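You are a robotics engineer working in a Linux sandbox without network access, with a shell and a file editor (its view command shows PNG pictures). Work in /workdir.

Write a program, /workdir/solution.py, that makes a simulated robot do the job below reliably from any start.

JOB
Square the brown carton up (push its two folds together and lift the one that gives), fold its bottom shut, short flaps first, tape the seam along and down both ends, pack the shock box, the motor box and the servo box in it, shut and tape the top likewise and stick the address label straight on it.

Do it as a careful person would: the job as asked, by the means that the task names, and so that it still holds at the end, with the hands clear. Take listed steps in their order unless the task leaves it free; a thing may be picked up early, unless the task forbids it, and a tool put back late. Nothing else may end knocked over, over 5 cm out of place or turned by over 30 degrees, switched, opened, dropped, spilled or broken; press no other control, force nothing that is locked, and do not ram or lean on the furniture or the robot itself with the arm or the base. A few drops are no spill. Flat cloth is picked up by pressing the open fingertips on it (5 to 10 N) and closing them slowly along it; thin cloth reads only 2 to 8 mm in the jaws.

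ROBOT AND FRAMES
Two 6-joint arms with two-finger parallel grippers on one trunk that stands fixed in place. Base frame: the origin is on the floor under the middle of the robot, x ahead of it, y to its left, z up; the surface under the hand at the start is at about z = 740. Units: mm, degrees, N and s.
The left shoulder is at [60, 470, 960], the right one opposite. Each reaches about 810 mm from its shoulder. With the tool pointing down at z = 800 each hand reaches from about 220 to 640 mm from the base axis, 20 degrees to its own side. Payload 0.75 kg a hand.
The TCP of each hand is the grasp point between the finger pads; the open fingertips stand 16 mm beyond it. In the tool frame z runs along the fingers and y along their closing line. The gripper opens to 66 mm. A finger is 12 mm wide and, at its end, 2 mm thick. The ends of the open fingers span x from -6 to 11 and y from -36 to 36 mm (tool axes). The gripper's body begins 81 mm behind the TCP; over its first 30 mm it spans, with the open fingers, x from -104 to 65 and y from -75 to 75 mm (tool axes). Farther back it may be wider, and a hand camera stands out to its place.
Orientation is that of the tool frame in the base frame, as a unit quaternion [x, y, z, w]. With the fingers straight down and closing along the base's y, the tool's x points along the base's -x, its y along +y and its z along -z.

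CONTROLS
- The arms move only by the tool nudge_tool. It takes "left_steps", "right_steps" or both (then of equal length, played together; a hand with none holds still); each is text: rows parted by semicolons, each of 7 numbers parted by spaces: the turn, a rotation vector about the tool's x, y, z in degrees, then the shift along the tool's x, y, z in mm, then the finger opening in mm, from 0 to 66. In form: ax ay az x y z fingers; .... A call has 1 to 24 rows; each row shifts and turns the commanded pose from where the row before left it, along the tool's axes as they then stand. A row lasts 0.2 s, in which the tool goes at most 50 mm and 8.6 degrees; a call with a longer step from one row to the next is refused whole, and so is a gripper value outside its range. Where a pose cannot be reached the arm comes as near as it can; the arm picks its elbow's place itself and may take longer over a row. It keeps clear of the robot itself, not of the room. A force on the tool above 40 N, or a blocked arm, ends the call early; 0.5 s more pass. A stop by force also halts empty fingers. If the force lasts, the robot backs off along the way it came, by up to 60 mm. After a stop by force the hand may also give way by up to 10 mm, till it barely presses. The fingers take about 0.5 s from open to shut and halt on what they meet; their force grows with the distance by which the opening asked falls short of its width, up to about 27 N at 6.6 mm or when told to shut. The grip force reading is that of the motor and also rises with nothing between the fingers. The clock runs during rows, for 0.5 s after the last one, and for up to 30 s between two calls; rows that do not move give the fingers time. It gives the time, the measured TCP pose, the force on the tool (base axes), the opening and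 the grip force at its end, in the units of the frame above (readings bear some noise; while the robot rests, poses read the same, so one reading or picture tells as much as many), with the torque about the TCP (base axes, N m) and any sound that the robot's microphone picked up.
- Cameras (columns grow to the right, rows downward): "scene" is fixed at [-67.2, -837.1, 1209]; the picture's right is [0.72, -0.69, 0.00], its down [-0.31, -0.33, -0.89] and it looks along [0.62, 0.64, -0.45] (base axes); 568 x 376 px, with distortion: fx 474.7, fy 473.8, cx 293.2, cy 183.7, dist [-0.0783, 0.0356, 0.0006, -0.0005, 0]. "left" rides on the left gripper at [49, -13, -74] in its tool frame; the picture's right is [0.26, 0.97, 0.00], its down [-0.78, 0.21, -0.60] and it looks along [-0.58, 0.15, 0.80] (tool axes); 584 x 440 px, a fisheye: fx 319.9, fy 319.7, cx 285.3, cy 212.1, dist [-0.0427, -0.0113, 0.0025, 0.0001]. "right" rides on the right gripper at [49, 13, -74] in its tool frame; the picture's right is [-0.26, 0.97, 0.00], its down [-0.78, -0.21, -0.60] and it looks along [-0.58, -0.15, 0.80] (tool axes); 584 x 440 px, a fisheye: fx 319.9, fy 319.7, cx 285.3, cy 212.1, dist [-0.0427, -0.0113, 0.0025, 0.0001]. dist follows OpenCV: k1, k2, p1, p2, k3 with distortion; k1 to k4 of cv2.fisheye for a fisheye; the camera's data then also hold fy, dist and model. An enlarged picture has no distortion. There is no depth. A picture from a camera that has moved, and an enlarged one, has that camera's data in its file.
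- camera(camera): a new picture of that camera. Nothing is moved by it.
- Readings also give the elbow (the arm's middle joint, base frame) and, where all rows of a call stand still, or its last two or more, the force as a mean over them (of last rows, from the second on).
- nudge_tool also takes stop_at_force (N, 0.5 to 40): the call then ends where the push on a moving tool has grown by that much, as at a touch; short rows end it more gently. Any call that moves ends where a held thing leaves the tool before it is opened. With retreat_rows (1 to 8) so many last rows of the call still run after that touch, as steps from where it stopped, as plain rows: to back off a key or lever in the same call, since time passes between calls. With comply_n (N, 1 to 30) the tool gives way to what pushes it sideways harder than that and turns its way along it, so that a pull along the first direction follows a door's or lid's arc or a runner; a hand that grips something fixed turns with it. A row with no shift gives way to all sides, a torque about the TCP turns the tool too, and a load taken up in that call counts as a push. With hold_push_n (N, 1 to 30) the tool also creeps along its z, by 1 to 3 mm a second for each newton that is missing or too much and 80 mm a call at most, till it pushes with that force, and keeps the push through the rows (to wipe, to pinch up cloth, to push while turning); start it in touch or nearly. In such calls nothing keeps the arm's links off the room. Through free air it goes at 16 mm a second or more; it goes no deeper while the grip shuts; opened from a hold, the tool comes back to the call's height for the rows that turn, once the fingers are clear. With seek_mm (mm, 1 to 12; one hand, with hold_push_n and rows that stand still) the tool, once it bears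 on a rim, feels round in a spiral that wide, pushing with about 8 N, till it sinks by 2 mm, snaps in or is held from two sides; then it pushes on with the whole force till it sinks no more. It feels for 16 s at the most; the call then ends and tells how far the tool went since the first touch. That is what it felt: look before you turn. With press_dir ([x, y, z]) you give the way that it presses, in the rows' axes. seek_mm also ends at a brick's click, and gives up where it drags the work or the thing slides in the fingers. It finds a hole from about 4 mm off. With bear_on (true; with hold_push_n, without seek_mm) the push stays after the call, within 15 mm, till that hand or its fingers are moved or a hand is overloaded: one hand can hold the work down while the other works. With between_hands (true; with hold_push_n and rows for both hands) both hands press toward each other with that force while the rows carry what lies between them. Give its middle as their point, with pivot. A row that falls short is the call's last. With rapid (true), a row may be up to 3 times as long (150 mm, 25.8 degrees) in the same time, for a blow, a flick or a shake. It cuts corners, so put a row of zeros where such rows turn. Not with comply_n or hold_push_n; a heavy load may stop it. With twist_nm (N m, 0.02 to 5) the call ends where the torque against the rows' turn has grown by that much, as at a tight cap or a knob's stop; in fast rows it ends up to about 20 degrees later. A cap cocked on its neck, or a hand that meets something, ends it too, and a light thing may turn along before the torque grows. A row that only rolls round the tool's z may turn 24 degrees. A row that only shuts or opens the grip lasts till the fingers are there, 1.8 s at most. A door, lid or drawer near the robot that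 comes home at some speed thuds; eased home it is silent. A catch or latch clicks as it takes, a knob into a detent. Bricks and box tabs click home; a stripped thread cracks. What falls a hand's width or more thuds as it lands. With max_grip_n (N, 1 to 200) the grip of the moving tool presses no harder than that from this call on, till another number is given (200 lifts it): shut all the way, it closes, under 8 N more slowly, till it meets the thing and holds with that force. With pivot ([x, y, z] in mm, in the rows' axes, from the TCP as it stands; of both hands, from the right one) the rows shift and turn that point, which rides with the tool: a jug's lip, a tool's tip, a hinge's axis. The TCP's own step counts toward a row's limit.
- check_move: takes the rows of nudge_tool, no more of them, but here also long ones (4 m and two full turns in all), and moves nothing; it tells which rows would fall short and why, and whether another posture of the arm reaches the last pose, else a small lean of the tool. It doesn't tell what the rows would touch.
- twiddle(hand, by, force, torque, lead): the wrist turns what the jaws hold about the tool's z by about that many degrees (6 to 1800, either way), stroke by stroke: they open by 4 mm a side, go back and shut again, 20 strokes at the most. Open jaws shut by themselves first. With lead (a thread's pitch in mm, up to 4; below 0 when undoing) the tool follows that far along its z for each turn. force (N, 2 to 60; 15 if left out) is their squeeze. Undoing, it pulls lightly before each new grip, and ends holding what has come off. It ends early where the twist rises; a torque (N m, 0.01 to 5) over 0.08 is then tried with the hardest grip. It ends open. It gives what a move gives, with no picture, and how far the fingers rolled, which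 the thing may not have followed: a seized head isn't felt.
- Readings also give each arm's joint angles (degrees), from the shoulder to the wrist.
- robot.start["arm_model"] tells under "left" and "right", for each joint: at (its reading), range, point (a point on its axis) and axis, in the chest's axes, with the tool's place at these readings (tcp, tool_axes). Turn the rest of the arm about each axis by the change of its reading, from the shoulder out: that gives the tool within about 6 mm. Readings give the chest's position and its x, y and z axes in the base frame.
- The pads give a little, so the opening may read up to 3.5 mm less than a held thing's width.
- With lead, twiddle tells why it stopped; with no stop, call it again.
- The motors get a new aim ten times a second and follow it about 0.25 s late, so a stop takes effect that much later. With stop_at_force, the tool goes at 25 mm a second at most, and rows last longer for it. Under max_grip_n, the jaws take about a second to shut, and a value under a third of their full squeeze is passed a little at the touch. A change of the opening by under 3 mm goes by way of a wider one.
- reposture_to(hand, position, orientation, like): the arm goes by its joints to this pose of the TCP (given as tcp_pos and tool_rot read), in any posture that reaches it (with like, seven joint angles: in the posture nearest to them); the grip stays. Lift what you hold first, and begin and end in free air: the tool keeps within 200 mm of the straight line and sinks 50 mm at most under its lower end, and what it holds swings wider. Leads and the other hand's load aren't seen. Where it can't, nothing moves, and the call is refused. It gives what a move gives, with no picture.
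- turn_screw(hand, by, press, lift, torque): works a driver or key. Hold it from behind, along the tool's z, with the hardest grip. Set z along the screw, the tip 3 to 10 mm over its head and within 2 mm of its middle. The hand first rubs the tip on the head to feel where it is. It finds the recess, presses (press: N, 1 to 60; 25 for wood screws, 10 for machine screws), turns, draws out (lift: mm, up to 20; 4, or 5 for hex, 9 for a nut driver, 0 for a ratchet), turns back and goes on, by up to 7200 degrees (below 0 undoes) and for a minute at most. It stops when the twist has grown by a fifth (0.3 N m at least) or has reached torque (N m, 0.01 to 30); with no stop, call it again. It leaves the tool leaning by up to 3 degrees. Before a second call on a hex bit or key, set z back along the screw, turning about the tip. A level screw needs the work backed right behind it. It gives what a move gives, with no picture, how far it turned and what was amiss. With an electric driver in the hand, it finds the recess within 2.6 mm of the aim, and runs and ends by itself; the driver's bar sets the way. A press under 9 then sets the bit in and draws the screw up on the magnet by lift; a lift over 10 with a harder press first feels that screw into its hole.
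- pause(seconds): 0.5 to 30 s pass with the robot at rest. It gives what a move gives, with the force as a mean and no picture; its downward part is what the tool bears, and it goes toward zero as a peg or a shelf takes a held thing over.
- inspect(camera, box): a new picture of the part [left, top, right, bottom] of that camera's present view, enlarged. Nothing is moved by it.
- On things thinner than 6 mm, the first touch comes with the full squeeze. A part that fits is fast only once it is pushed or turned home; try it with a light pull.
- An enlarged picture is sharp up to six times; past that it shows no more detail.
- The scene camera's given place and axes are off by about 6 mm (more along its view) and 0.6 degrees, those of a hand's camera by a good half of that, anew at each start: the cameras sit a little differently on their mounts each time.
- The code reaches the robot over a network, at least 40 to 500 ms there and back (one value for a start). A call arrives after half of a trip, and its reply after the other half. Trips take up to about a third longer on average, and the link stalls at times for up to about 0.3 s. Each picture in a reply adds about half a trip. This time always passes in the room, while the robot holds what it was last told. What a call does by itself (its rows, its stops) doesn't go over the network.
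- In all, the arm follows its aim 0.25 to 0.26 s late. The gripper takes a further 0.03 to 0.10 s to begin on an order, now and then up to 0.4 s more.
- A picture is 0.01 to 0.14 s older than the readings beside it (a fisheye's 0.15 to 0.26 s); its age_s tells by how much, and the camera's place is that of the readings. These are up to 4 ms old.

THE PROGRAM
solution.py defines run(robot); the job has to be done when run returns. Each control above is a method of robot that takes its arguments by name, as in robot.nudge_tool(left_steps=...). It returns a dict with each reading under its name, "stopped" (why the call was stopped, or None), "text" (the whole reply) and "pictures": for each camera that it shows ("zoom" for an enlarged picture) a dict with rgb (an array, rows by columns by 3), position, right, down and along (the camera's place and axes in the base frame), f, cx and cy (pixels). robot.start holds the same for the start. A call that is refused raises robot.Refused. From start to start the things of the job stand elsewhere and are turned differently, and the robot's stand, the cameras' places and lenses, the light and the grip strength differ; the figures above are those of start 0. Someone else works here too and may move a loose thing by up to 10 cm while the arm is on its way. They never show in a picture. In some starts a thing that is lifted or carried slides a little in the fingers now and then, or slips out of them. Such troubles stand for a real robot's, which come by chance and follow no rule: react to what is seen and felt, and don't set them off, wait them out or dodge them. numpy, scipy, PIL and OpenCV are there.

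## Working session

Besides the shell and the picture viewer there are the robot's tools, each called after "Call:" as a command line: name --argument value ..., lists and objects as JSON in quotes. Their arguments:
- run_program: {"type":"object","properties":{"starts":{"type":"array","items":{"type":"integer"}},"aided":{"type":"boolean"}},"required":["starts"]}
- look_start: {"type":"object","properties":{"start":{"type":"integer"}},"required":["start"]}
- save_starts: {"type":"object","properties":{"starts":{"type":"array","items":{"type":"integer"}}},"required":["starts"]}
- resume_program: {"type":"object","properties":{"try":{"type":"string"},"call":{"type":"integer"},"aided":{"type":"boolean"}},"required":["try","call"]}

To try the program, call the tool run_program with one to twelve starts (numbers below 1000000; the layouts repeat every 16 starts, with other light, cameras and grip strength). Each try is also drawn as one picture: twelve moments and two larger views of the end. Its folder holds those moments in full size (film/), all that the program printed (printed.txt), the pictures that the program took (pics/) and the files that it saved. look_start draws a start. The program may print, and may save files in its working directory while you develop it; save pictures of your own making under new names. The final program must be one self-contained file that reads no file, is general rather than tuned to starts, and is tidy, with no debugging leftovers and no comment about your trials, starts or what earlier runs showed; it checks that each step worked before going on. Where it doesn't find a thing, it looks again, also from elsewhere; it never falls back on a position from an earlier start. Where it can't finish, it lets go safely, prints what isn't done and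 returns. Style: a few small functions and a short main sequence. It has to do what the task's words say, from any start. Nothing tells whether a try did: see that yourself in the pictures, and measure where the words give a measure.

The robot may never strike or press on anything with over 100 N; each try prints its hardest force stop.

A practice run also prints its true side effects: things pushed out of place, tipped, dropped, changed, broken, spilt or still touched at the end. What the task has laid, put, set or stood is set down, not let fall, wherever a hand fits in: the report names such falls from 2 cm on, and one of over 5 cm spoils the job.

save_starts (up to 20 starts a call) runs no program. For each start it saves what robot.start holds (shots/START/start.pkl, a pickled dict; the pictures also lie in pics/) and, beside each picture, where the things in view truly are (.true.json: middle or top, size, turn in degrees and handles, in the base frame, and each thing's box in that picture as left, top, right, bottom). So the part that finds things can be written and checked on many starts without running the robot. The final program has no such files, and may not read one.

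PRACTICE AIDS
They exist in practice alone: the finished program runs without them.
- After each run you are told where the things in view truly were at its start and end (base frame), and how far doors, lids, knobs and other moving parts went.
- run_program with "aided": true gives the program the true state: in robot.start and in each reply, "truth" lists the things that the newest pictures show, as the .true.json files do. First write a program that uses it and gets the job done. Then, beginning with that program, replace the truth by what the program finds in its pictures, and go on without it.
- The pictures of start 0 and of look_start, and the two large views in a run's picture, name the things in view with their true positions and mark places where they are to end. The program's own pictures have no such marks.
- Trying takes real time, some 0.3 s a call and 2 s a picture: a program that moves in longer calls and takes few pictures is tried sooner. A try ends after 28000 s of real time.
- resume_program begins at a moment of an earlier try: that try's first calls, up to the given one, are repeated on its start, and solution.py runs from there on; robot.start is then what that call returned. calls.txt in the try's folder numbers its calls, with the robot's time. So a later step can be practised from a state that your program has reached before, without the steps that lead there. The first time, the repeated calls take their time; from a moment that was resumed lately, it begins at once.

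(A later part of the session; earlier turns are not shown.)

Call:
run_program --starts '[2,6,0,15]' --aided true

```text
start 2: the program ran to its end; ended at 341 s after 161 calls; force stops 0; side effects: parcel back bottom is still touched; parcel front bottom is still touched; tape gun is still touched; picture: runs/057_start2/film.png
truly, at the start (base frame, mm): brown carton middle [383.0, -174.0, 742.0], turned -86.0 degrees; shock box middle [338.0, 175.0, 758.0], turned 76.0 degrees; brown carton inside top [338.0, -178.0, 818.0], turned -86.0 degrees; motor box middle [430.0, 214.0, 767.0], turned 76.0 degrees; servo box middle [402.0, 101.0, 762.0], turned 76.0 degrees; address label middle [575.0, 7.0, 815.0], turned -103.0 degrees; spares board middle [381.0, 175.0, 743.0], turned 76.0 degrees; brown carton left bottom flap middle [296.0, -151.0, 748.0], turned to 0.0 degrees (shut 90.0, open 0.0); brown carton left wall middle [380.0, -144.0, 748.0], turned to 2.0 degrees (shut 90.0, open 0.0); brown carton front bottom flap middle [294.0, -181.0, 742.0], turned to 0.0 degrees (shut 90.0, open 0.0); brown carton left top flap middle [465.0, -138.0, 748.0], turned to 0.0 degrees (shut 90.0, open 0.0); brown carton back bottom flap middle [306.0, -331.0, 751.0], turned to 0.0 degrees (shut 90.0, open 0.0); brown carton front top flap middle [471.0, -167.0, 742.0], turned to 0.0 degrees (shut 90.0, open 0.0); brown carton back wall middle [394.0, -324.0, 751.0], turned to 178.0 degrees (shut 90.0, open 0.0); label feeder middle [600.0, 1.0, 777.0], turned -103.0 degrees; brown carton back top flap middle [483.0, -317.0, 751.0], turned to 0.0 degrees (shut 90.0, open 0.0)
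truly, at the end (base frame, mm): brown carton middle [294.0, -279.0, 866.0], turned -63.0 degrees; shock box middle [338.0, 175.0, 758.0], turned 76.0 degrees; brown carton inside top [362.0, -245.0, 911.0], turned -63.0 degrees; motor box middle [430.0, 214.0, 767.0], turned 76.0 degrees; servo box middle [402.0, 101.0, 762.0], turned 76.0 degrees; address label middle [575.0, 7.0, 815.0], turned -103.0 degrees; brown carton left bottom flap middle [331.0, -187.0, 912.0], turned to 91.6 degrees (shut 90.0, open 0.0); brown carton left wall middle [315.0, -152.0, 866.0], turned to 87.4 degrees (shut 90.0, open 0.0); red tape gun middle [446.0, -412.0, 989.0], turned 117.0 degrees; brown carton back bottom flap middle [399.0, -233.0, 917.0], turned to 90.3 degrees (shut 90.0, open 0.0); brown carton front bottom flap middle [328.0, -262.0, 917.0], turned to 90.4 degrees (shut 90.0, open 0.0); brown carton back wall middle [434.0, -216.0, 866.0], turned to 92.6 degrees (shut 90.0, open 0.0); brown carton right bottom flap middle [396.0, -308.0, 912.0], turned to 91.6 degrees (shut 90.0, open 0.0); brown carton left top flap middle [316.0, -152.0, 781.0], turned to 0.2 degrees (shut 90.0, open 0.0); brown carton right wall middle [412.0, -343.0, 867.0], turned to 87.4 degrees (shut 90.0, open 0.0); brown carton back top flap middle [434.0, -216.0, 778.0], turned to -0.4 degrees (shut 90.0, open 0.0)
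truly, parts that move: brown carton left bottom flap turns from 90 (shut) to 0 (open) degrees: 0 at the start, 0 to 152.7 on the way, 91.6 at the end; brown carton left wall turns from 90 (shut) to 0 (open) degrees: 2 at the start, 2 to 135 on the way, 87.4 at the end; brown carton front bottom flap turns from 90 (shut) to 0 (open) degrees: 0 at the start, -2.4 to 90.4 on the way, 90.4 at the end; brown carton left top flap turns from 90 (shut) to 0 (open) degrees: 0 at the start, 0 to 0.2 on the way, 0.2 at the end; brown carton back bottom flap turns from 90 (shut) to 0 (open) degrees: 0 at the start, -56.6 to 90.3 on the way, 90.3 at the end; brown carton front top flap turns from 90 (shut) to 0 (open) degrees: 0 at the start, -2.8 to 1.9 on the way, 1.3 at the end; brown carton back wall turns from 90 (shut) to 0 (open) degrees: 178 at the start, 45 to 178 on the way, 92.6 at the end; brown carton back top flap turns from 90 (shut) to 0 (open) degrees: 0 at the start, -0.4 to 4.2 on the way, -0.4 at the end

start 6: the program ran to its end; ended at 388 s after 159 calls; force stops 0; side effects: parcel back bottom is still touched; parcel front bottom is still touched; tape gun is still touched; picture: runs/057_start6/film.png
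truly, at the start (base frame, mm): brown carton middle [503.0, -113.0, 742.0], turned -97.0 degrees; shock box middle [409.0, 196.0, 758.0], turned -77.0 degrees; brown carton inside top [459.0, -108.0, 818.0], turned -97.0 degrees; motor box middle [344.0, 120.0, 767.0], turned -77.0 degrees; servo box middle [319.0, 233.0, 762.0], turned -77.0 degrees; address label middle [585.0, 154.0, 815.0], turned -96.0 degrees; spares board middle [370.0, 177.0, 743.0], turned -77.0 degrees; brown carton left bottom flap middle [423.0, -73.0, 748.0], turned to 0.0 degrees (shut 90.0, open 0.0); brown carton front bottom flap middle [415.0, -103.0, 742.0], turned to 0.0 degrees (shut 90.0, open 0.0); brown carton back bottom flap middle [398.0, -252.0, 751.0], turned to 0.0 degrees (shut 90.0, open 0.0); brown carton left wall middle [507.0, -83.0, 748.0], turned to 2.0 degrees (shut 90.0, open 0.0); label feeder middle [611.0, 151.0, 777.0], turned -96.0 degrees; brown carton right bottom flap middle [398.0, -282.0, 744.0], turned to -0.0 degrees (shut 90.0, open 0.0); brown carton back wall middle [486.0, -262.0, 751.0], turned to 178.0 degrees (shut 90.0, open 0.0); brown carton left top flap middle [591.0, -93.0, 748.0], turned to 0.0 degrees (shut 90.0, open 0.0); brown carton front top flap middle [592.0, -124.0, 742.0], turned to 0.0 degrees (shut 90.0, open 0.0)
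truly, at the end (base frame, mm): brown carton middle [301.0, -245.0, 866.0], turned -63.0 degrees; shock box middle [409.0, 196.0, 758.0], turned -77.0 degrees; brown carton inside top [369.0, -210.0, 911.0], turned -63.0 degrees; motor box middle [344.0, 120.0, 767.0], turned -77.0 degrees; servo box middle [319.0, 233.0, 762.0], turned -77.0 degrees; address label middle [585.0, 154.0, 815.0], turned -96.0 degrees; brown carton left bottom flap middle [338.0, -152.0, 910.0], turned to 94.8 degrees (shut 90.0, open 0.0); brown carton front bottom flap middle [335.0, -227.0, 917.0], turned to 90.4 degrees (shut 90.0, open 0.0); brown carton back bottom flap middle [407.0, -198.0, 917.0], turned to 90.3 degrees (shut 90.0, open 0.0); red tape gun middle [459.0, -375.0, 987.0], turned 119.0 degrees; brown carton left wall middle [323.0, -117.0, 866.0], turned to 87.4 degrees (shut 90.0, open 0.0); brown carton back wall middle [441.0, -181.0, 866.0], turned to 92.6 degrees (shut 90.0, open 0.0); brown carton right bottom flap middle [403.0, -273.0, 912.0], turned to 91.5 degrees (shut 90.0, open 0.0); brown carton left top flap middle [323.0, -118.0, 781.0], turned to 0.7 degrees (shut 90.0, open 0.0); brown carton right wall middle [419.0, -308.0, 866.0], turned to 87.4 degrees (shut 90.0, open 0.0); brown carton back top flap middle [441.0, -181.0, 778.0], turned to 0.3 degrees (shut 90.0, open 0.0)
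truly, parts that move: brown carton left bottom flap turns from 90 (shut) to 0 (open) degrees: 0 at the start, 0 to 157.7 on the way, 94.8 at the end; brown carton front bottom flap turns from 90 (shut) to 0 (open) degrees: 0 at the start, -2.7 to 90.4 on the way, 90.4 at the end; brown carton back bottom flap turns from 90 (shut) to 0 (open) degrees: 0 at the start, -55.8 to 90.3 on the way, 90.3 at the end; brown carton left wall turns from 90 (shut) to 0 (open) degrees: 2 at the start, 2 to 135 on the way, 87.4 at the end; brown carton right bottom flap turns from 90 (shut) to 0 (open) degrees: -0 at the start, -0 to 152.5 on the way, 91.5 at the end; brown carton back wall turns from 90 (shut) to 0 (open) degrees: 178 at the start, 45 to 178 on the way, 92.6 at the end; brown carton left top flap turns from 90 (shut) to 0 (open) degrees: 0 at the start, 0 to 0.8 on the way, 0.7 at the end; brown carton front top flap turns from 90 (shut) to 0 (open) degrees: 0 at the start, -2.5 to 1.1 on the way, 1.1 at the end

start 0: the program ran to its end; ended at 363 s after 162 calls; force stops 0; side effects: parcel back bottom is still touched; parcel front bottom is still touched; tape gun is still touched; picture: runs/057_start0/film.png
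truly, at the start (base frame, mm): brown carton middle [462.0, -292.0, 742.0], turned -91.0 degrees; shock box middle [380.0, 93.0, 758.0], turned -168.0 degrees; brown carton inside top [417.0, -292.0, 818.0], turned -91.0 degrees; motor box middle [304.0, 158.0, 767.0], turned -168.0 degrees; servo box middle [418.0, 183.0, 762.0], turned -168.0 degrees; address label middle [492.0, -67.0, 815.0], turned -84.0 degrees; spares board middle [361.0, 132.0, 743.0], turned -168.0 degrees; brown carton left bottom flap middle [377.0, -261.0, 748.0], turned to 0.0 degrees (shut 90.0, open 0.0); brown carton front bottom flap middle [373.0, -291.0, 742.0], turned to 0.0 degrees (shut 90.0, open 0.0); brown carton left wall middle [462.0, -262.0, 748.0], turned to 2.0 degrees (shut 90.0, open 0.0); brown carton back bottom flap middle [371.0, -441.0, 751.0], turned to 0.0 degrees (shut 90.0, open 0.0); label feeder middle [518.0, -64.0, 777.0], turned -84.0 degrees; brown carton back wall middle [459.0, -442.0, 751.0], turned to 178.0 degrees (shut 90.0, open 0.0); brown carton right bottom flap middle [374.0, -471.0, 744.0], turned to -0.0 degrees (shut 90.0, open 0.0); brown carton left top flap middle [547.0, -264.0, 748.0], turned to 0.0 degrees (shut 90.0, open 0.0); brown carton right wall middle [459.0, -473.0, 744.0], turned to 2.0 degrees (shut 90.0, open 0.0)
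truly, at the end (base frame, mm): brown carton middle [282.0, -308.0, 866.0], turned -63.0 degrees; shock box middle [380.0, 93.0, 758.0], turned -168.0 degrees; brown carton inside top [351.0, -273.0, 911.0], turned -63.0 degrees; motor box middle [304.0, 158.0, 767.0], turned -168.0 degrees; servo box middle [418.0, 183.0, 762.0], turned -168.0 degrees; address label middle [492.0, -67.0, 815.0], turned -84.0 degrees; brown carton left bottom flap middle [319.0, -215.0, 910.0], turned to 94.3 degrees (shut 90.0, open 0.0); brown carton left wall middle [304.0, -180.0, 866.0], turned to 87.4 degrees (shut 90.0, open 0.0); brown carton back bottom flap middle [388.0, -261.0, 917.0], turned to 90.3 degrees (shut 90.0, open 0.0); brown carton front bottom flap middle [316.0, -290.0, 917.0], turned to 90.4 degrees (shut 90.0, open 0.0); red tape gun middle [437.0, -440.0, 986.0], turned 115.0 degrees; brown carton back wall middle [422.0, -244.0, 866.0], turned to 92.6 degrees (shut 90.0, open 0.0); brown carton right bottom flap middle [385.0, -336.0, 913.0], turned to 91.0 degrees (shut 90.0, open 0.0); brown carton left top flap middle [304.0, -181.0, 781.0], turned to 0.5 degrees (shut 90.0, open 0.0); brown carton right wall middle [401.0, -371.0, 866.0], turned to 87.4 degrees (shut 90.0, open 0.0); brown carton front top flap middle [284.0, -307.0, 778.0], turned to 2.4 degrees (shut 90.0, open 0.0)
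truly, parts that move: brown carton left bottom flap turns from 90 (shut) to 0 (open) degrees: 0 at the start, 0 to 157 on the way, 94.3 at the end; brown carton front bottom flap turns from 90 (shut) to 0 (open) degrees: 0 at the start, -2.8 to 90.4 on the way, 90.4 at the end; brown carton left wall turns from 90 (shut) to 0 (open) degrees: 2 at the start, 2 to 135 on the way, 87.4 at the end; brown carton back bottom flap turns from 90 (shut) to 0 (open) degrees: 0 at the start, -52.4 to 90.3 on the way, 90.3 at the end; brown carton back wall turns from 90 (shut) to 0 (open) degrees: 178 at the start, 45 to 178 on the way, 92.6 at the end; brown carton right bottom flap turns from 90 (shut) to 0 (open) degrees: -0 at the start, -0 to 151.1 on the way, 91 at the end; brown carton left top flap turns from 90 (shut) to 0 (open) degrees: 0 at the start, 0 to 0.6 on the way, 0.5 at the end; brown carton right wall turns from 90 (shut) to 0 (open) degrees: 2 at the start, 2 to 135 on the way, 87.4 at the end

start 15: the program ran to its end; ended at 145 s after 74 calls; force stops 2, the hardest at 45 N; side effects: none; picture: runs/057_start15/film.png
truly, at the start (base frame, mm): shock box middle [464.0, -8.0, 758.0], turned -81.0 degrees; brown carton inside top [443.0, -324.0, 818.0], turned -84.0 degrees; motor box middle [395.0, -80.0, 767.0], turned -81.0 degrees; servo box middle [376.0, 35.0, 762.0], turned -81.0 degrees; address label middle [611.0, -78.0, 815.0], turned -91.0 degrees; brown carton back bottom flap middle [415.0, -478.0, 751.0], turned to 0.0 degrees (shut 90.0, open 0.0); brown carton front bottom flap middle [399.0, -329.0, 742.0], turned to 0.0 degrees (shut 90.0, open 0.0); brown carton left bottom flap middle [400.0, -299.0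, 748.0], turned to 0.0 degrees (shut 90.0, open 0.0); brown carton back wall middle [503.0, -469.0, 751.0], turned to 178.0 degrees (shut 90.0, open 0.0); brown carton left wall middle [485.0, -290.0, 748.0], turned to 2.0 degrees (shut 90.0, open 0.0); brown carton back top flap middle [592.0, -460.0, 751.0], turned to 0.0 degrees (shut 90.0, open 0.0); brown carton left top flap middle [569.0, -281.0, 748.0], turned to 0.0 degrees (shut 90.0, open 0.0); brown carton front top flap middle [576.0, -311.0, 742.0], turned to 0.0 degrees (shut 90.0, open 0.0); spares board middle [424.0, -24.0, 743.0], turned -81.0 degrees; red tape gun middle [503.0, -643.0, 769.0], turned 1.0 degrees
truly, at the end (base frame, mm): brown carton middle [458.0, -252.0, 742.0], turned -90.0 degrees; shock box middle [464.0, -8.0, 758.0], turned -81.0 degrees; brown carton inside top [413.0, -252.0, 818.0], turned -90.0 degrees; motor box middle [397.0, -77.0, 767.0], turned -78.0 degrees; servo box middle [376.0, 35.0, 762.0], turned -81.0 degrees; address label middle [611.0, -78.0, 815.0], turned -91.0 degrees; brown carton back bottom flap middle [368.0, -402.0, 751.0], turned to 0.0 degrees (shut 90.0, open 0.0); brown carton back wall middle [456.0, -402.0, 751.0], turned to 178.0 degrees (shut 90.0, open 0.0); brown carton left bottom flap middle [373.0, -222.0, 748.0], turned to 0.4 degrees (shut 90.0, open 0.0); brown carton front bottom flap middle [369.0, -252.0, 742.0], turned to 0.0 degrees (shut 90.0, open 0.0); brown carton left wall middle [458.0, -222.0, 748.0], turned to 2.0 degrees (shut 90.0, open 0.0); spares board middle [424.0, -24.0, 743.0], turned -81.0 degrees; brown carton back top flap middle [545.0, -403.0, 751.0], turned to 0.0 degrees (shut 90.0, open 0.0);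 brown carton left top flap middle [543.0, -223.0, 748.0], turned to 0.0 degrees (shut 90.0, open 0.0); brown carton front top flap middle [546.0, -253.0, 742.0], turned to 0.1 degrees (shut 90.0, open 0.0); label feeder middle [637.0, -78.0, 777.0], turned -91.0 degrees
truly, parts that move: brown carton back bottom flap turns from 90 (shut) to 0 (open) degrees: 0 at the start, 0 to 0 on the way, 0 at the end; brown carton front bottom flap turns from 90 (shut) to 0 (open) degrees: 0 at the start, 0 to 0.1 on the way, 0 at the end; brown carton left bottom flap turns from 90 (shut) to 0 (open) degrees: 0 at the start, 0 to 0.4 on the way, 0.4 at the end; brown carton back wall turns from 90 (shut) to 0 (open) degrees: 178 at the start, 178 to 178 on the way, 178 at the end; brown carton left wall turns from 90 (shut) to 0 (open) degrees: 2 at the start, 2 to 2 on the way, 2 at the end; brown carton back top flap turns from 90 (shut) to 0 (open) degrees: 0 at the start, 0 to 0 on the way, 0 at the end; brown carton left top flap turns from 90 (shut) to 0 (open) degrees: 0 at the start, 0 to 0 on the way, 0 at the end; brown carton front top flap turns from 90 (shut) to 0 (open) degrees: 0 at the start, 0 to 0.1 on the way, 0.1 at the end
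```

```bash
cd /workdir; for s in 2 6 0; do python3 tools/v.py 57:$s t 140 200 | cut -c1-170; python3 tools/gun.py 57:$s; done; python3 tools/v.py 57:15 tm 34 80 | cut -c1-200; python3 tools/v.py 57:2 z 145 165 3
```

```text
runs/057_start2 FAILED the tape does not take on the carton
145 fit take_gun:959 seal:1012 [54.2 8.4 -0.1] q0.52
148 fit take_gun:959 seal:1012 [51.7 15.1 2.2] q0.60
160 FAIL require:19 run_tape:978 ('the tape does not take on the carton',)
145 want [-220  -15  231] roller [-158  -36   61] lean -9 steer 1 camber -12 hand y -27 | droop 52 twist -1 roll 2 tip [ 60  -4 -27] push [0. 4.] g21.9 
148 want [-218  -14  223] roller [-153    5   54] lean -10 steer -1 camber 2 hand y -26 | droop 52 twist 0 roll -2 tip [ 57  -5 -26] push [0. 4.] g21.9 
150 want [-145    0  -56] roller [-141   -1  -56] lean -10 steer -2 camber -0 hand y -26 | droop 55 twist 0 roll -2 tip [-53 -13 -28] push [0. 4.] g21.9 
152 want [-120    0  -56] roller [-124    0  -59] lean -9 steer 1 camber -1 hand y -25 | droop 52 twist -1 roll 0 tip [ 52  16 -26] push [1. 4.] g21.9 
154 want [-120    0  -56] roller [-125   -3  -62] lean -8 steer -3 camber -0 hand y -24 | droop 52 twist -2 roll -4 tip [ 55  -3 -24] push [3. 4.] g21.9 
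156 want [-120    0  -56] roller [-125   -1  -63] lean -7 steer -1 camber -0 hand y -24 | droop 52 twist -3 roll -2 tip [ 56  -3 -25] push [4.5 4. ] g22.0 
158 want [-120    0  -56] roller [-122   -1  -65] lean -6 steer -1 camber 0 hand y -24 | droop 52 twist -5 roll -2 tip [ 55  -1 -24] push [6. 4.] g22.4 
160 want [-120    0  -56] roller [-124   -2  -65] lean -6 steer -3 camber 0 hand y -24 | droop 53 twist -6 roll -3 tip [ 56  -6 -24] push [7.5 4. ] g22.7 
161 want [-120    0  -56] roller [-124   -2  -65] lean -6 steer -3 camber 0 hand y -24 | droop 53 twist -6 roll -3 tip [ 56  -6 -24] push [7.5 4. ] g22.8 
runs/057_start6 FAILED the tape does not take on the carton
143 fit take_gun:959 seal:1012 [52.3 9.3 -3.3] q0.46
146 fit take_gun:959 seal:1012 [49.4 12.9 -1.3] q0.55
158 FAIL require:19 run_tape:978 ('the tape does not take on the carton',)
143 want [-220  -15  231] roller [-154  -37   58] lean -10 steer -0 camber -10 hand y -23 | droop 50 twist 0 roll 1 tip [ 55  -3 -16] push [0. 4.] g21.9 
146 want [-218  -17  222] roller [-154   -1   50] lean -10 steer -0 camber 3 hand y -24 | droop 50 twist -0 roll -1 tip [ 55  -3 -15] push [0. 4.] g21.9 
148 want [-145    0  -56] roller [-138   -8  -57] lean -11 steer -0 camber -0 hand y -24 | droop 53 twist 1 roll -1 tip [-52 -13 -17] push [0. 4.] g21.9 
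150 want [-120    0  -56] roller [-124   -8  -61] lean -10 steer -1 camber -0 hand y -23 | droop 50 twist -1 roll -0 tip [ 50  16 -17] push [1. 4.] g21.9 
152 want [-120    0  -56] roller [-125   -8  -62] lean -9 steer 1 camber -1 hand y -22 | droop 50 twist -1 roll 1 tip [ 55   0 -15] push [3. 4.] g21.9 
154 want [-120    0  -56] roller [-126   -9  -65] lean -7 steer -1 camber -0 hand y -22 | droop 50 twist -3 roll -1 tip [ 53   0 -15] push [4.5 4. ] g22.0 
156 want [-120    0  -56] roller [-124   -8  -65] lean -7 steer -2 camber -0 hand y -22 | droop 50 twist -3 roll -2 tip [ 54   0 -15] push [6. 4.] g21.9 
158 want [-120    0  -56] roller [-124   -7  -67] lean -6 steer -2 camber 0 hand y -22 | droop 50 twist -5 roll -2 tip [ 53  -1 -16] push [7.5 4. ] g22.2 
159 want [-120    0  -56] roller [-124   -7  -67] lean -6 steer -2 camber 0 hand y -21 | droop 50 twist -6 roll -2 tip [ 54  -4 -15] push [7.5 4. ] g23.0 
runs/057_start0 FAILED the tape does not take on the carton
146 fit take_gun:959 seal:1012 [50.9 3.1 -3.8] q0.39
149 fit take_gun:959 seal:1012 [49.2 10.6 -1.3] q0.68
161 FAIL require:19 run_tape:978 ('the tape does not take on the carton',)
146 want [-220  -15  231] roller [-156  -32   54] lean -10 steer -0 camber -10 hand y -20 | droop 50 twist -0 roll 1 tip [ 52   0 -18] push [0. 4.] g21.9 
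149 want [-219  -18  228] roller [-155    2   53] lean -10 steer 2 camber 1 hand y -21 | droop 50 twist 0 roll 2 tip [ 53   0 -18] push [0. 4.] g21.9 
151 want [-145    0  -56] roller [-139   -5  -58] lean -11 steer 1 camber -1 hand y -21 | droop 52 twist 1 roll 0 tip [-59  -8 -19] push [0. 4.] g21.9 
153 want [-120    0  -56] roller [-125   -2  -63] lean -9 steer 1 camber -1 hand y -21 | droop 50 twist -2 roll 1 tip [ 46  19 -20] push [1. 4.] g21.9 
155 want [-120    0  -56] roller [-125   -1  -64] lean -8 steer 2 camber -1 hand y -18 | droop 50 twist -2 roll 1 tip [ 51   2 -18] push [3. 4.] g21.9 
157 want [-120    0  -56] roller [-122   -1  -65] lean -8 steer -0 camber -0 hand y -18 | droop 50 twist -2 roll -1 tip [ 51   3 -18] push [4.5 4. ] g21.9 
159 want [-120    0  -56] roller [-123   -4  -67] lean -6 steer -3 camber 0 hand y -18 | droop 50 twist -5 roll -3 tip [ 51   3 -17] push [6. 4.] g22.4 
161 want [-120    0  -56] roller [-124   -1  -68] lean -6 steer -0 camber -0 hand y -19 | droop 50 twist -6 roll -0 tip [ 50  -1 -18] push [7.5 4. ] g23.1 
162 want [-120    0  -56] roller [-124   -1  -68] lean -6 steer -0 camber -0 hand y -18 | droop 50 twist -6 roll -0 tip [ 51  -2 -18] push [7.5 4. ] g23.1 
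runs/057_start15 Trouble: stopped in row 8 (right hand): the force on the tool passed its limit at 45 N (the readings are from after the stop); the commanded pose is now the measured one
Trouble: stopped in row 8 (right hand): the force on the tool passed its limit at 42 N (the readings are from after the stop); the commanded pose is now the measured one
FAILED stopped in row 8 (right hand): the force on the tool passed its limit at 42 N (the readings are from after the stop); the commanded pose is now the measured one
35 cal survey:642 0.39363296375950313
35 fit find_flat:539 survey:644 [ 493.2 -397.4 5.4] q0.96
35 fit find_gun:544 survey:644 [ 411.8 -663.5 0.8] q0.79
35 fit find_gun:544 survey:644 [ 411.2 -663.6 180.8] q0.37
35 fit find_label:550 survey:644 [612.4 -82.2 -2. ] q0.57
35 fit find_box:557 survey:644 [468.5 -12.2 -80.9] q0.53
35 fit find_box:557 survey:644 [468.5 -12.2 -80.9] q0.53
35 fit find_box:557 survey:644 [468.5 -12.2 -80.9] q0.53
35 fit find_box:557 survey:644 [395.7 -82. -82.1] q0.58
35 fit find_box:557 survey:644 [395.7 -82. -82.1] q0.58
35 fit find_box:557 survey:644 [395.7 -82. -82.1] q0.58
35 fit find_box:557 survey:644 [379.8 32.1 -81.7] q0.54
40 fit find_flat:539 find:661 [ 493.5 -398. 5.1] q0.90
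47 fit find_flat:539 find:661 [ 456.1 -326.5 -2.1] q0.69
51 x pinch_upper_:752 square_up:772 stopped in row 8 (right hand): the force on the tool passed its limit at 45 N (the readings are from after the stop); the commanded pose is now the measured one
52 FAIL check_reply:280 pinch_upper_:752 ('stopped in row 8 (right hand): the force on the tool passed its limit at 45 N (the readings are from after the stop); the commanded pose is now the measured 
62 fit find_flat:539 find:661 [ 455.6 -325.8 -2. ] q0.80
66 x pinch_upper_:752 square_up:772 stopped in row 8 (right hand): the force on the tool passed its limit at 42 N (the readings are from after the stop); the commanded pose is now the measured one
67 FAIL check_reply:280 pinch_upper_:752 ('stopped in row 8 (right hand): the force on the tool passed its limit at 42 N (the readings are from after the stop); the commanded pose is now the measured 
36 72s travel:293 park:689 L[ 524 331 1113] e[-2.2 1. -0.6] a0 g65.8 f[ 5 -2 1]
37 76s travel:293 park:689 L[ 340 380 1020] e[-1.8 0.1 0.5] a0 g65.8 f[ 3 -1 0]
38 78s travel:293 find:659 R[ 409 -388 1036] e[-2.4 0.2 -2.2] a0 g66.1 f[-4 -1 0]
41 82s travel:293 slide_into_r:731 R[ 494 -408 820] e[ 1.5 -1.4 1.5] a0 g66.1 f[0 0 2]
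42 83s slide_into_r:732 R[ 494 -408 750] e[ 0.8 -2.8 4.1] a0 g66.1 f[-2 0 12]
43 87s slide_into_r:733 R[ 454 -340 750] e[0.9 1.7 3.9] a1 g66.1 f[ 8 -1 6]
44 88s slide_into_r:734 R[ 454 -340 820] e[-0.4 1.7 -1.6] a0 g66.1 f[ 0 0 -4]
45 90s travel:293 find:659 R[ 409 -389 1036] e[-1.9 -0.3 -0.5] a0 g66.1 f[ 0 0 -3]
48 97s travel:293 pinch_upper_:750 L[ 424 -130 871] e[-4.1 1. -4.1] a0 g24.5 f[-4 9 1] R[ 344 -395 876] e[ 0.7 -0.4 0.4] a0 g66.1 f[ 1 4 -1]
49 99s travel:293 pinch_upper_:750 L[ 387 -174 839] e[-2.8 -1.6 -3.9] a0 g24.5 f[-5 10 1] R[ 333 -390 868] e[ 0.6 -0.3 1.3] a0 g66.1 f[ 3 3 -2]
50 101s pinch_upper_:751 L[ 387 -174 749] e[-1.1 -3. 4.9] a0 g24.2 f[-2 5 6] R[ 333 -390 780] e[ 1.5 2.3 -0.7] a1 g66.1 f[-1 0 4]
51 103s pinch_upper_:752 L[ 387 -174 749] e[-2.6 0.8 5.7] a1 g24.5 f[-2 7 2] R[ 333 -390 763] e[0.5 1.4 6.2] a1 g64.6 f[-6 0 11]
53 104s let_go:695 L[ 384 -173 755] e[ 0.1 -3.5 4.1] a1 g36.4 f[-2 6 1]
54 108s let_go:697 L[ 360 -151 925] e[-0.5 0.9 6.8] a1 g36.4 f[ 0 -1 -3]
56 110s let_go:695 R[ 334 -389 769] e[0.4 0.1 0.4] a0 g65.4 f[-9 -3 9]
57 112s let_go:697 R[ 342 -389 903] e[-0.4 -1.9 1.6] a1 g66.3 f[-1 1 -3]
59 119s travel:293 park:689 L[ 340 380 1020] e[-0.3 0.5 3.5] a0 g66.0 f[ 2 -1 2]
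60 123s travel:293 find:659 R[ 372 -333 1036] e[-1.2 -0.1 -0.6] a0 g66.3 f[-4 -2 -3]
63 130s travel:293 pinch_upper_:750 L[ 423 -129 871] e[-3.7 0.8 -1.6] a1 g24.4 f[-4 8 1] R[ 343 -393 876] e[1.7 0.6 0.7] a0 g66.3 f[ 3 2 -3]
64 131s travel:293 pinch_upper_:750 L[ 386 -173 839] e[-2.4 -0.3 -0.1] a1 g24.4 f[-3 10 1] R[ 333 -389 868] e[1.4 0.3 1.2] a0 g66.3 f[ 2 3 -3]
65 133s pinch_upper_:751 L[ 386 -173 749] e[-0.6 -1.1 4.8] a1 g24.1 f[-3 8 6] R[ 333 -389 780] e[0.9 1.3 0. ] a0 g66.3 f[-2 -2 3]
66 135s pinch_upper_:752 L[ 386 -173 749] e[-1.9 0.4 4.1] a1 g24.1 f[-1 3 3] R[ 333 -389 763] e[0.3 3. 6. ] a1 g64.6 f[-5 0 11]
68 136s let_go:695 L[ 384 -173 753] e[ 1.2 -0.7 2. ] a0 g36.5 f[-2 4 0]
69 140s let_go:697 L[ 360 -150 924] e[-2.9 -0.6 10. ] a1 g36.5 f[ 0 -1 -4]
71 141s let_go:695 R[ 333 -386 769] e[0.2 0.2 0.5] a1 g65.6 f[-9 -5 7]
72 144s let_go:697 R[ 341 -387 903] e[ 1. -1.5 1.7] a1 g66.0 f[ 0 1 -3]
7 pictures
```

View /workdir/tmp/m.jpg

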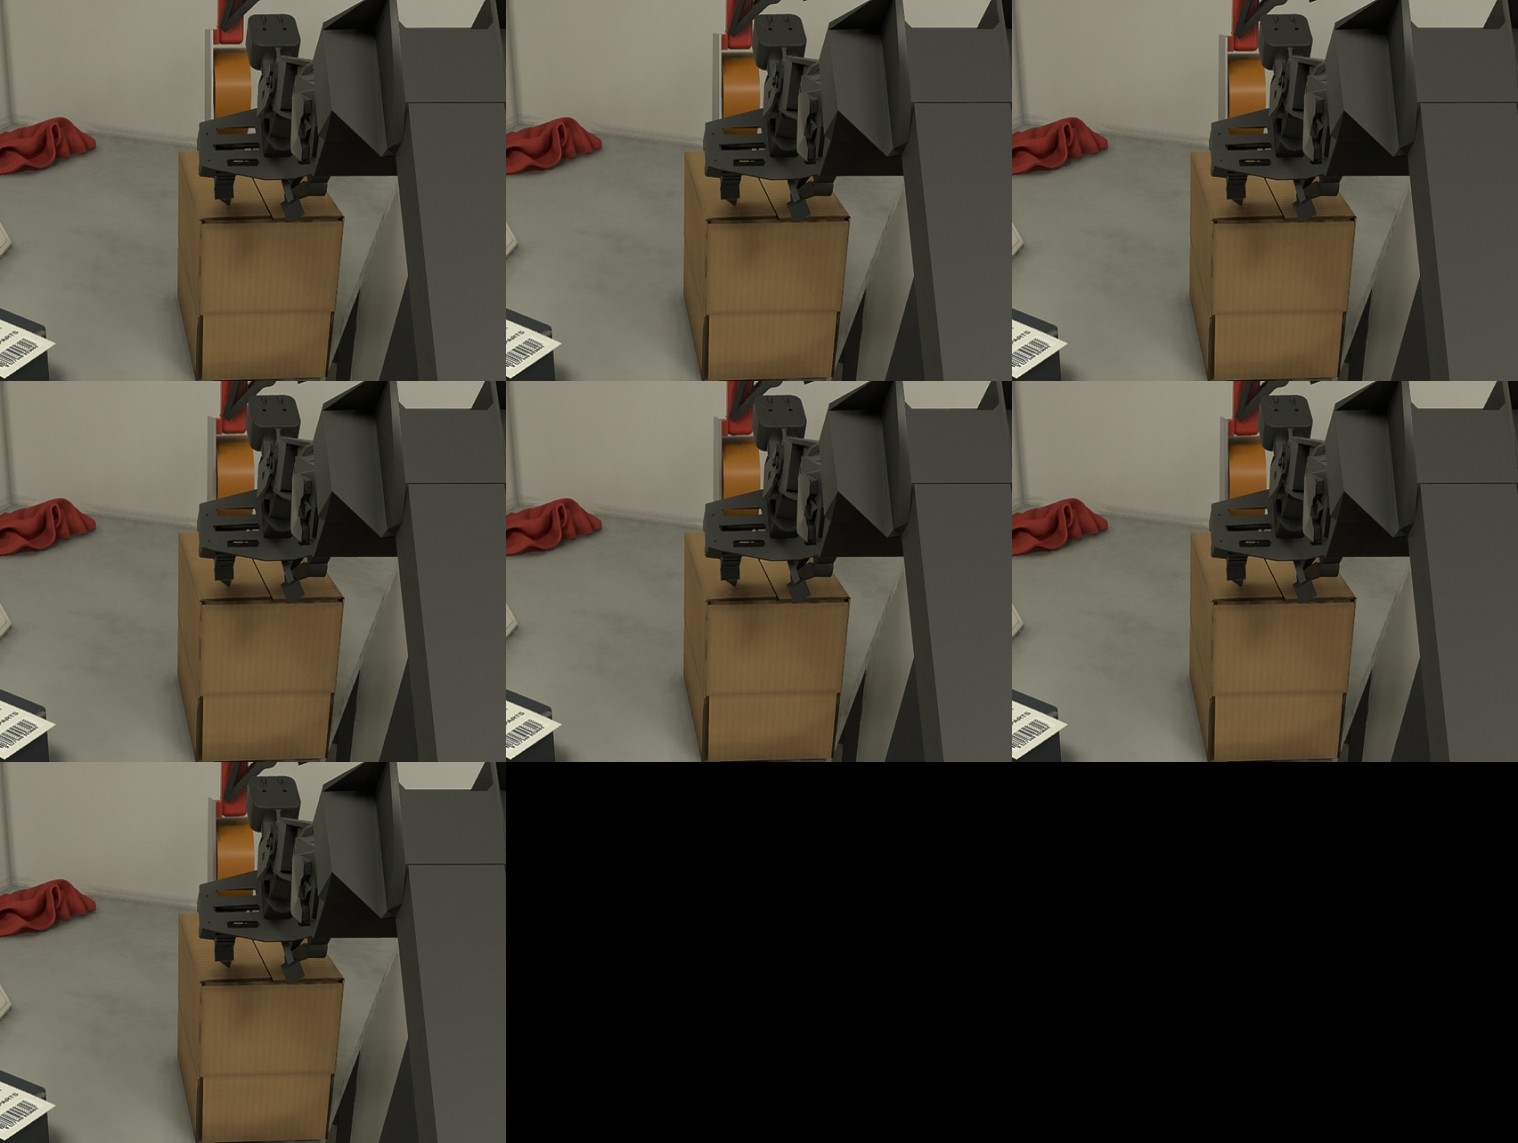

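```bash
cd /workdir && python3 tools/v.py 57:0 z 151 161 3; ls runs | tr '\n' ' '; grep -l "rip" runs/*/calls.txt runs/*/printed.txt 2>/dev/null | tr '\n' ' '; python3 tools/gun.py 56:2 | cut -c1-170 | sed 's/|.*push/ push/'; sed -n 1,70p src/e1_050.py | grep -n -i -A14 "def tape\|def run_tape" | head -40
```

```text
6 pictures
003_start0 003_start8 004_start0 005_start0 006_start6 007_start6 008_start6 009_start6 010_start6 011_start6 012_start10 014_start10 015_start10 016_start6 017_start6 018_start6 019_start10 020_start6 021_start6 022_start14 022_start15 023_start6 024_start6 025_start6 026_start6 027_start6 028_start6 029_start6 030_start6 031_start6 032_start6 033_start6 034_start6 035_start6 036_start6 037_start6 038_start6 039_start6 040_start6 041_start6 042_start6 043_start6 044_start6 045_start6 046_start6 047_start6 048_start6 049_start6 050_start6 051_start0 051_start1 051_start11 051_start13 051_start15 051_start2 051_start3 051_start4 051_start5 051_start6 051_start7 051_start9 052_start0 052_start13 052_start15 052_start7 053_start0 054_start2 055_start2 056_start0 056_start15 056_start2 056_start6 057_start0 057_start15 057_start2 057_start6 runs/004_start0/printed.txt runs/036_start6/printed.txt runs/037_start6/printed.txt runs/038_start6/printed.txt runs/047_start6/printed.txt runs/049_start6/printed.txt 171 want [-226  -15  225] roller [-157  -33   58] lean -12 steer -3 camber -10 hand y -28  push [0. 4.] g21.9 
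174 want [-224  -17  215] roller [-154    5   50] lean -12 steer -1 camber 3 hand y -30  push [0. 4.] g21.9 
176 want [-145    0  -63] roller [-142   -2  -65] lean -12 steer -1 camber -1 hand y -30  push [0. 4.] g21.9 
178 want [-132    0  -63] roller [-128   -1  -67] lean -12 steer 0 camber -1 hand y -27  push [0. 4.] g21.9 
180 want [-128    0  -63] roller [-126   -1  -66] lean -12 steer 0 camber -1 hand y -27  push [0. 4.] g21.9 
182 want [-124    0  -63] roller [-124   -2  -65] lean -12 steer -1 camber -1 hand y -27  push [0. 4.] g21.9 
184 want [-120    0  -63] roller [-124   -1  -66] lean -11 steer 0 camber -1 hand y -26  push [0. 4.] g21.9 
186 want [-116    0  -63] roller [-125    0  -67] lean -11 steer 0 camber -1 hand y -26  push [0. 4.] g21.9 
188 want [-112    0  -63] roller [-125   -2  -68] lean -10 steer -2 camber -1 hand y -25  push [0. 4.] g21.9 
190 want [-108    0  -63] roller [-124   -2  -69] lean -9 steer -1 camber -1 hand y -25  push [0. 4.] g21.9 
192 want [-104    0  -63] roller [-125   -1  -70] lean -7 steer -1 camber -1 hand y -25  push [0. 4.] g21.8 
194 want [-101    0   17] roller [-116   -4   10] lean -8 steer -3 camber -1 hand y -25  push [1. 6.] g22.1 rip
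196 want [-87   0  17] roller [-81  -3  16] lean -17 steer -1 camber -1 hand y -25  push [0. 5.] g23.0 
198 want [-75   0   9] roller [-63  -2  12] lean -19 steer -3 camber 0 hand y -26  push [ 0. -2.] g21.7 rip
200 want [5 0 9] roller [22 -1 12] lean -19 steer -2 camber 0 hand y -25  push [ 1. -2.] g21.7 rip, rip, rip
204 want [68  0  7] roller [70 -2 11] lean 8 steer -2 camber 0 hand y -23  push [ 0. -2.] g22.1 rip, rip, rip
206 want [95  0  9] roller [76  0 12] lean 29 steer 0 camber 1 hand y -24  push [ 0. -2.] g21.8 
208 want [128   0   9] roller [125   3   5] lean 46 steer -0 camber 1 hand y -23  push [0. 4.] g22.1 
210 want [136   0 -31] roller [132   2 -35] lean 55 steer -0 camber 1 hand y -18  push [0. 4.] g21.6 
212 want [132   0 -31] roller [129   3 -37] lean 55 steer -0 camber 1 hand y -19  push [0. 4.] g21.6 
214 want [128   0 -31] roller [124   2 -36] lean 55 steer -0 camber 1 hand y -18  push [0. 4.] g21.6 
216 want [124   0 -31] roller [119   2 -34] lean 56 steer -0 camber 1 hand y -19  push [0. 4.] g21.6 
218 want [120   0 -31] roller [119   1 -37] lean 54 steer -1 camber 0 hand y -19  push [0. 4.] g21.6 
220 want [116   0 -31] roller [116   0 -37] lean 54 steer -0 camber -0 hand y -19  push [0. 4.] g21.6 
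222 want [112   0 -31] roller [119   1 -40] lean 53 steer 0 camber 0 hand y -18  push [0. 4.] g21.7 
224 want [108   0 -31] roller [118   1 -43] lean 52 steer 0 camber 0 hand y -17  push [0. 4.] g22.1 
226 want [104   0 -31] roller [119   1 -48] lean 50 steer 1 camber -0 hand y -16  push [0. 4.] g22.1 
228 want [101   0 -75] roller [117   2 -92] lean 48 steer -0 camber -0 hand y -15  push [-1.  3.] g22.6 
230 want [101   0 -75] roller [131  10 -89] lean 38 steer -3 camber 0 hand y -17  push [-1.  3.] g23.2 snap
232 want [141   0 -70] roller [155  -2 -83] lean 25 steer 1 camber -0 hand y -13  push [0. 4.] g23.2 
234 want [-98   0  67] roller [-87  -2  63] lean -7 steer -0 camber -1 hand y -20  push [0. 4.] g22.8 
236 want [-180    0   77] roller [-170   -1   72] lean -12 steer -2 camber -0 hand y -26  push [0. 4.] g21.7 
```

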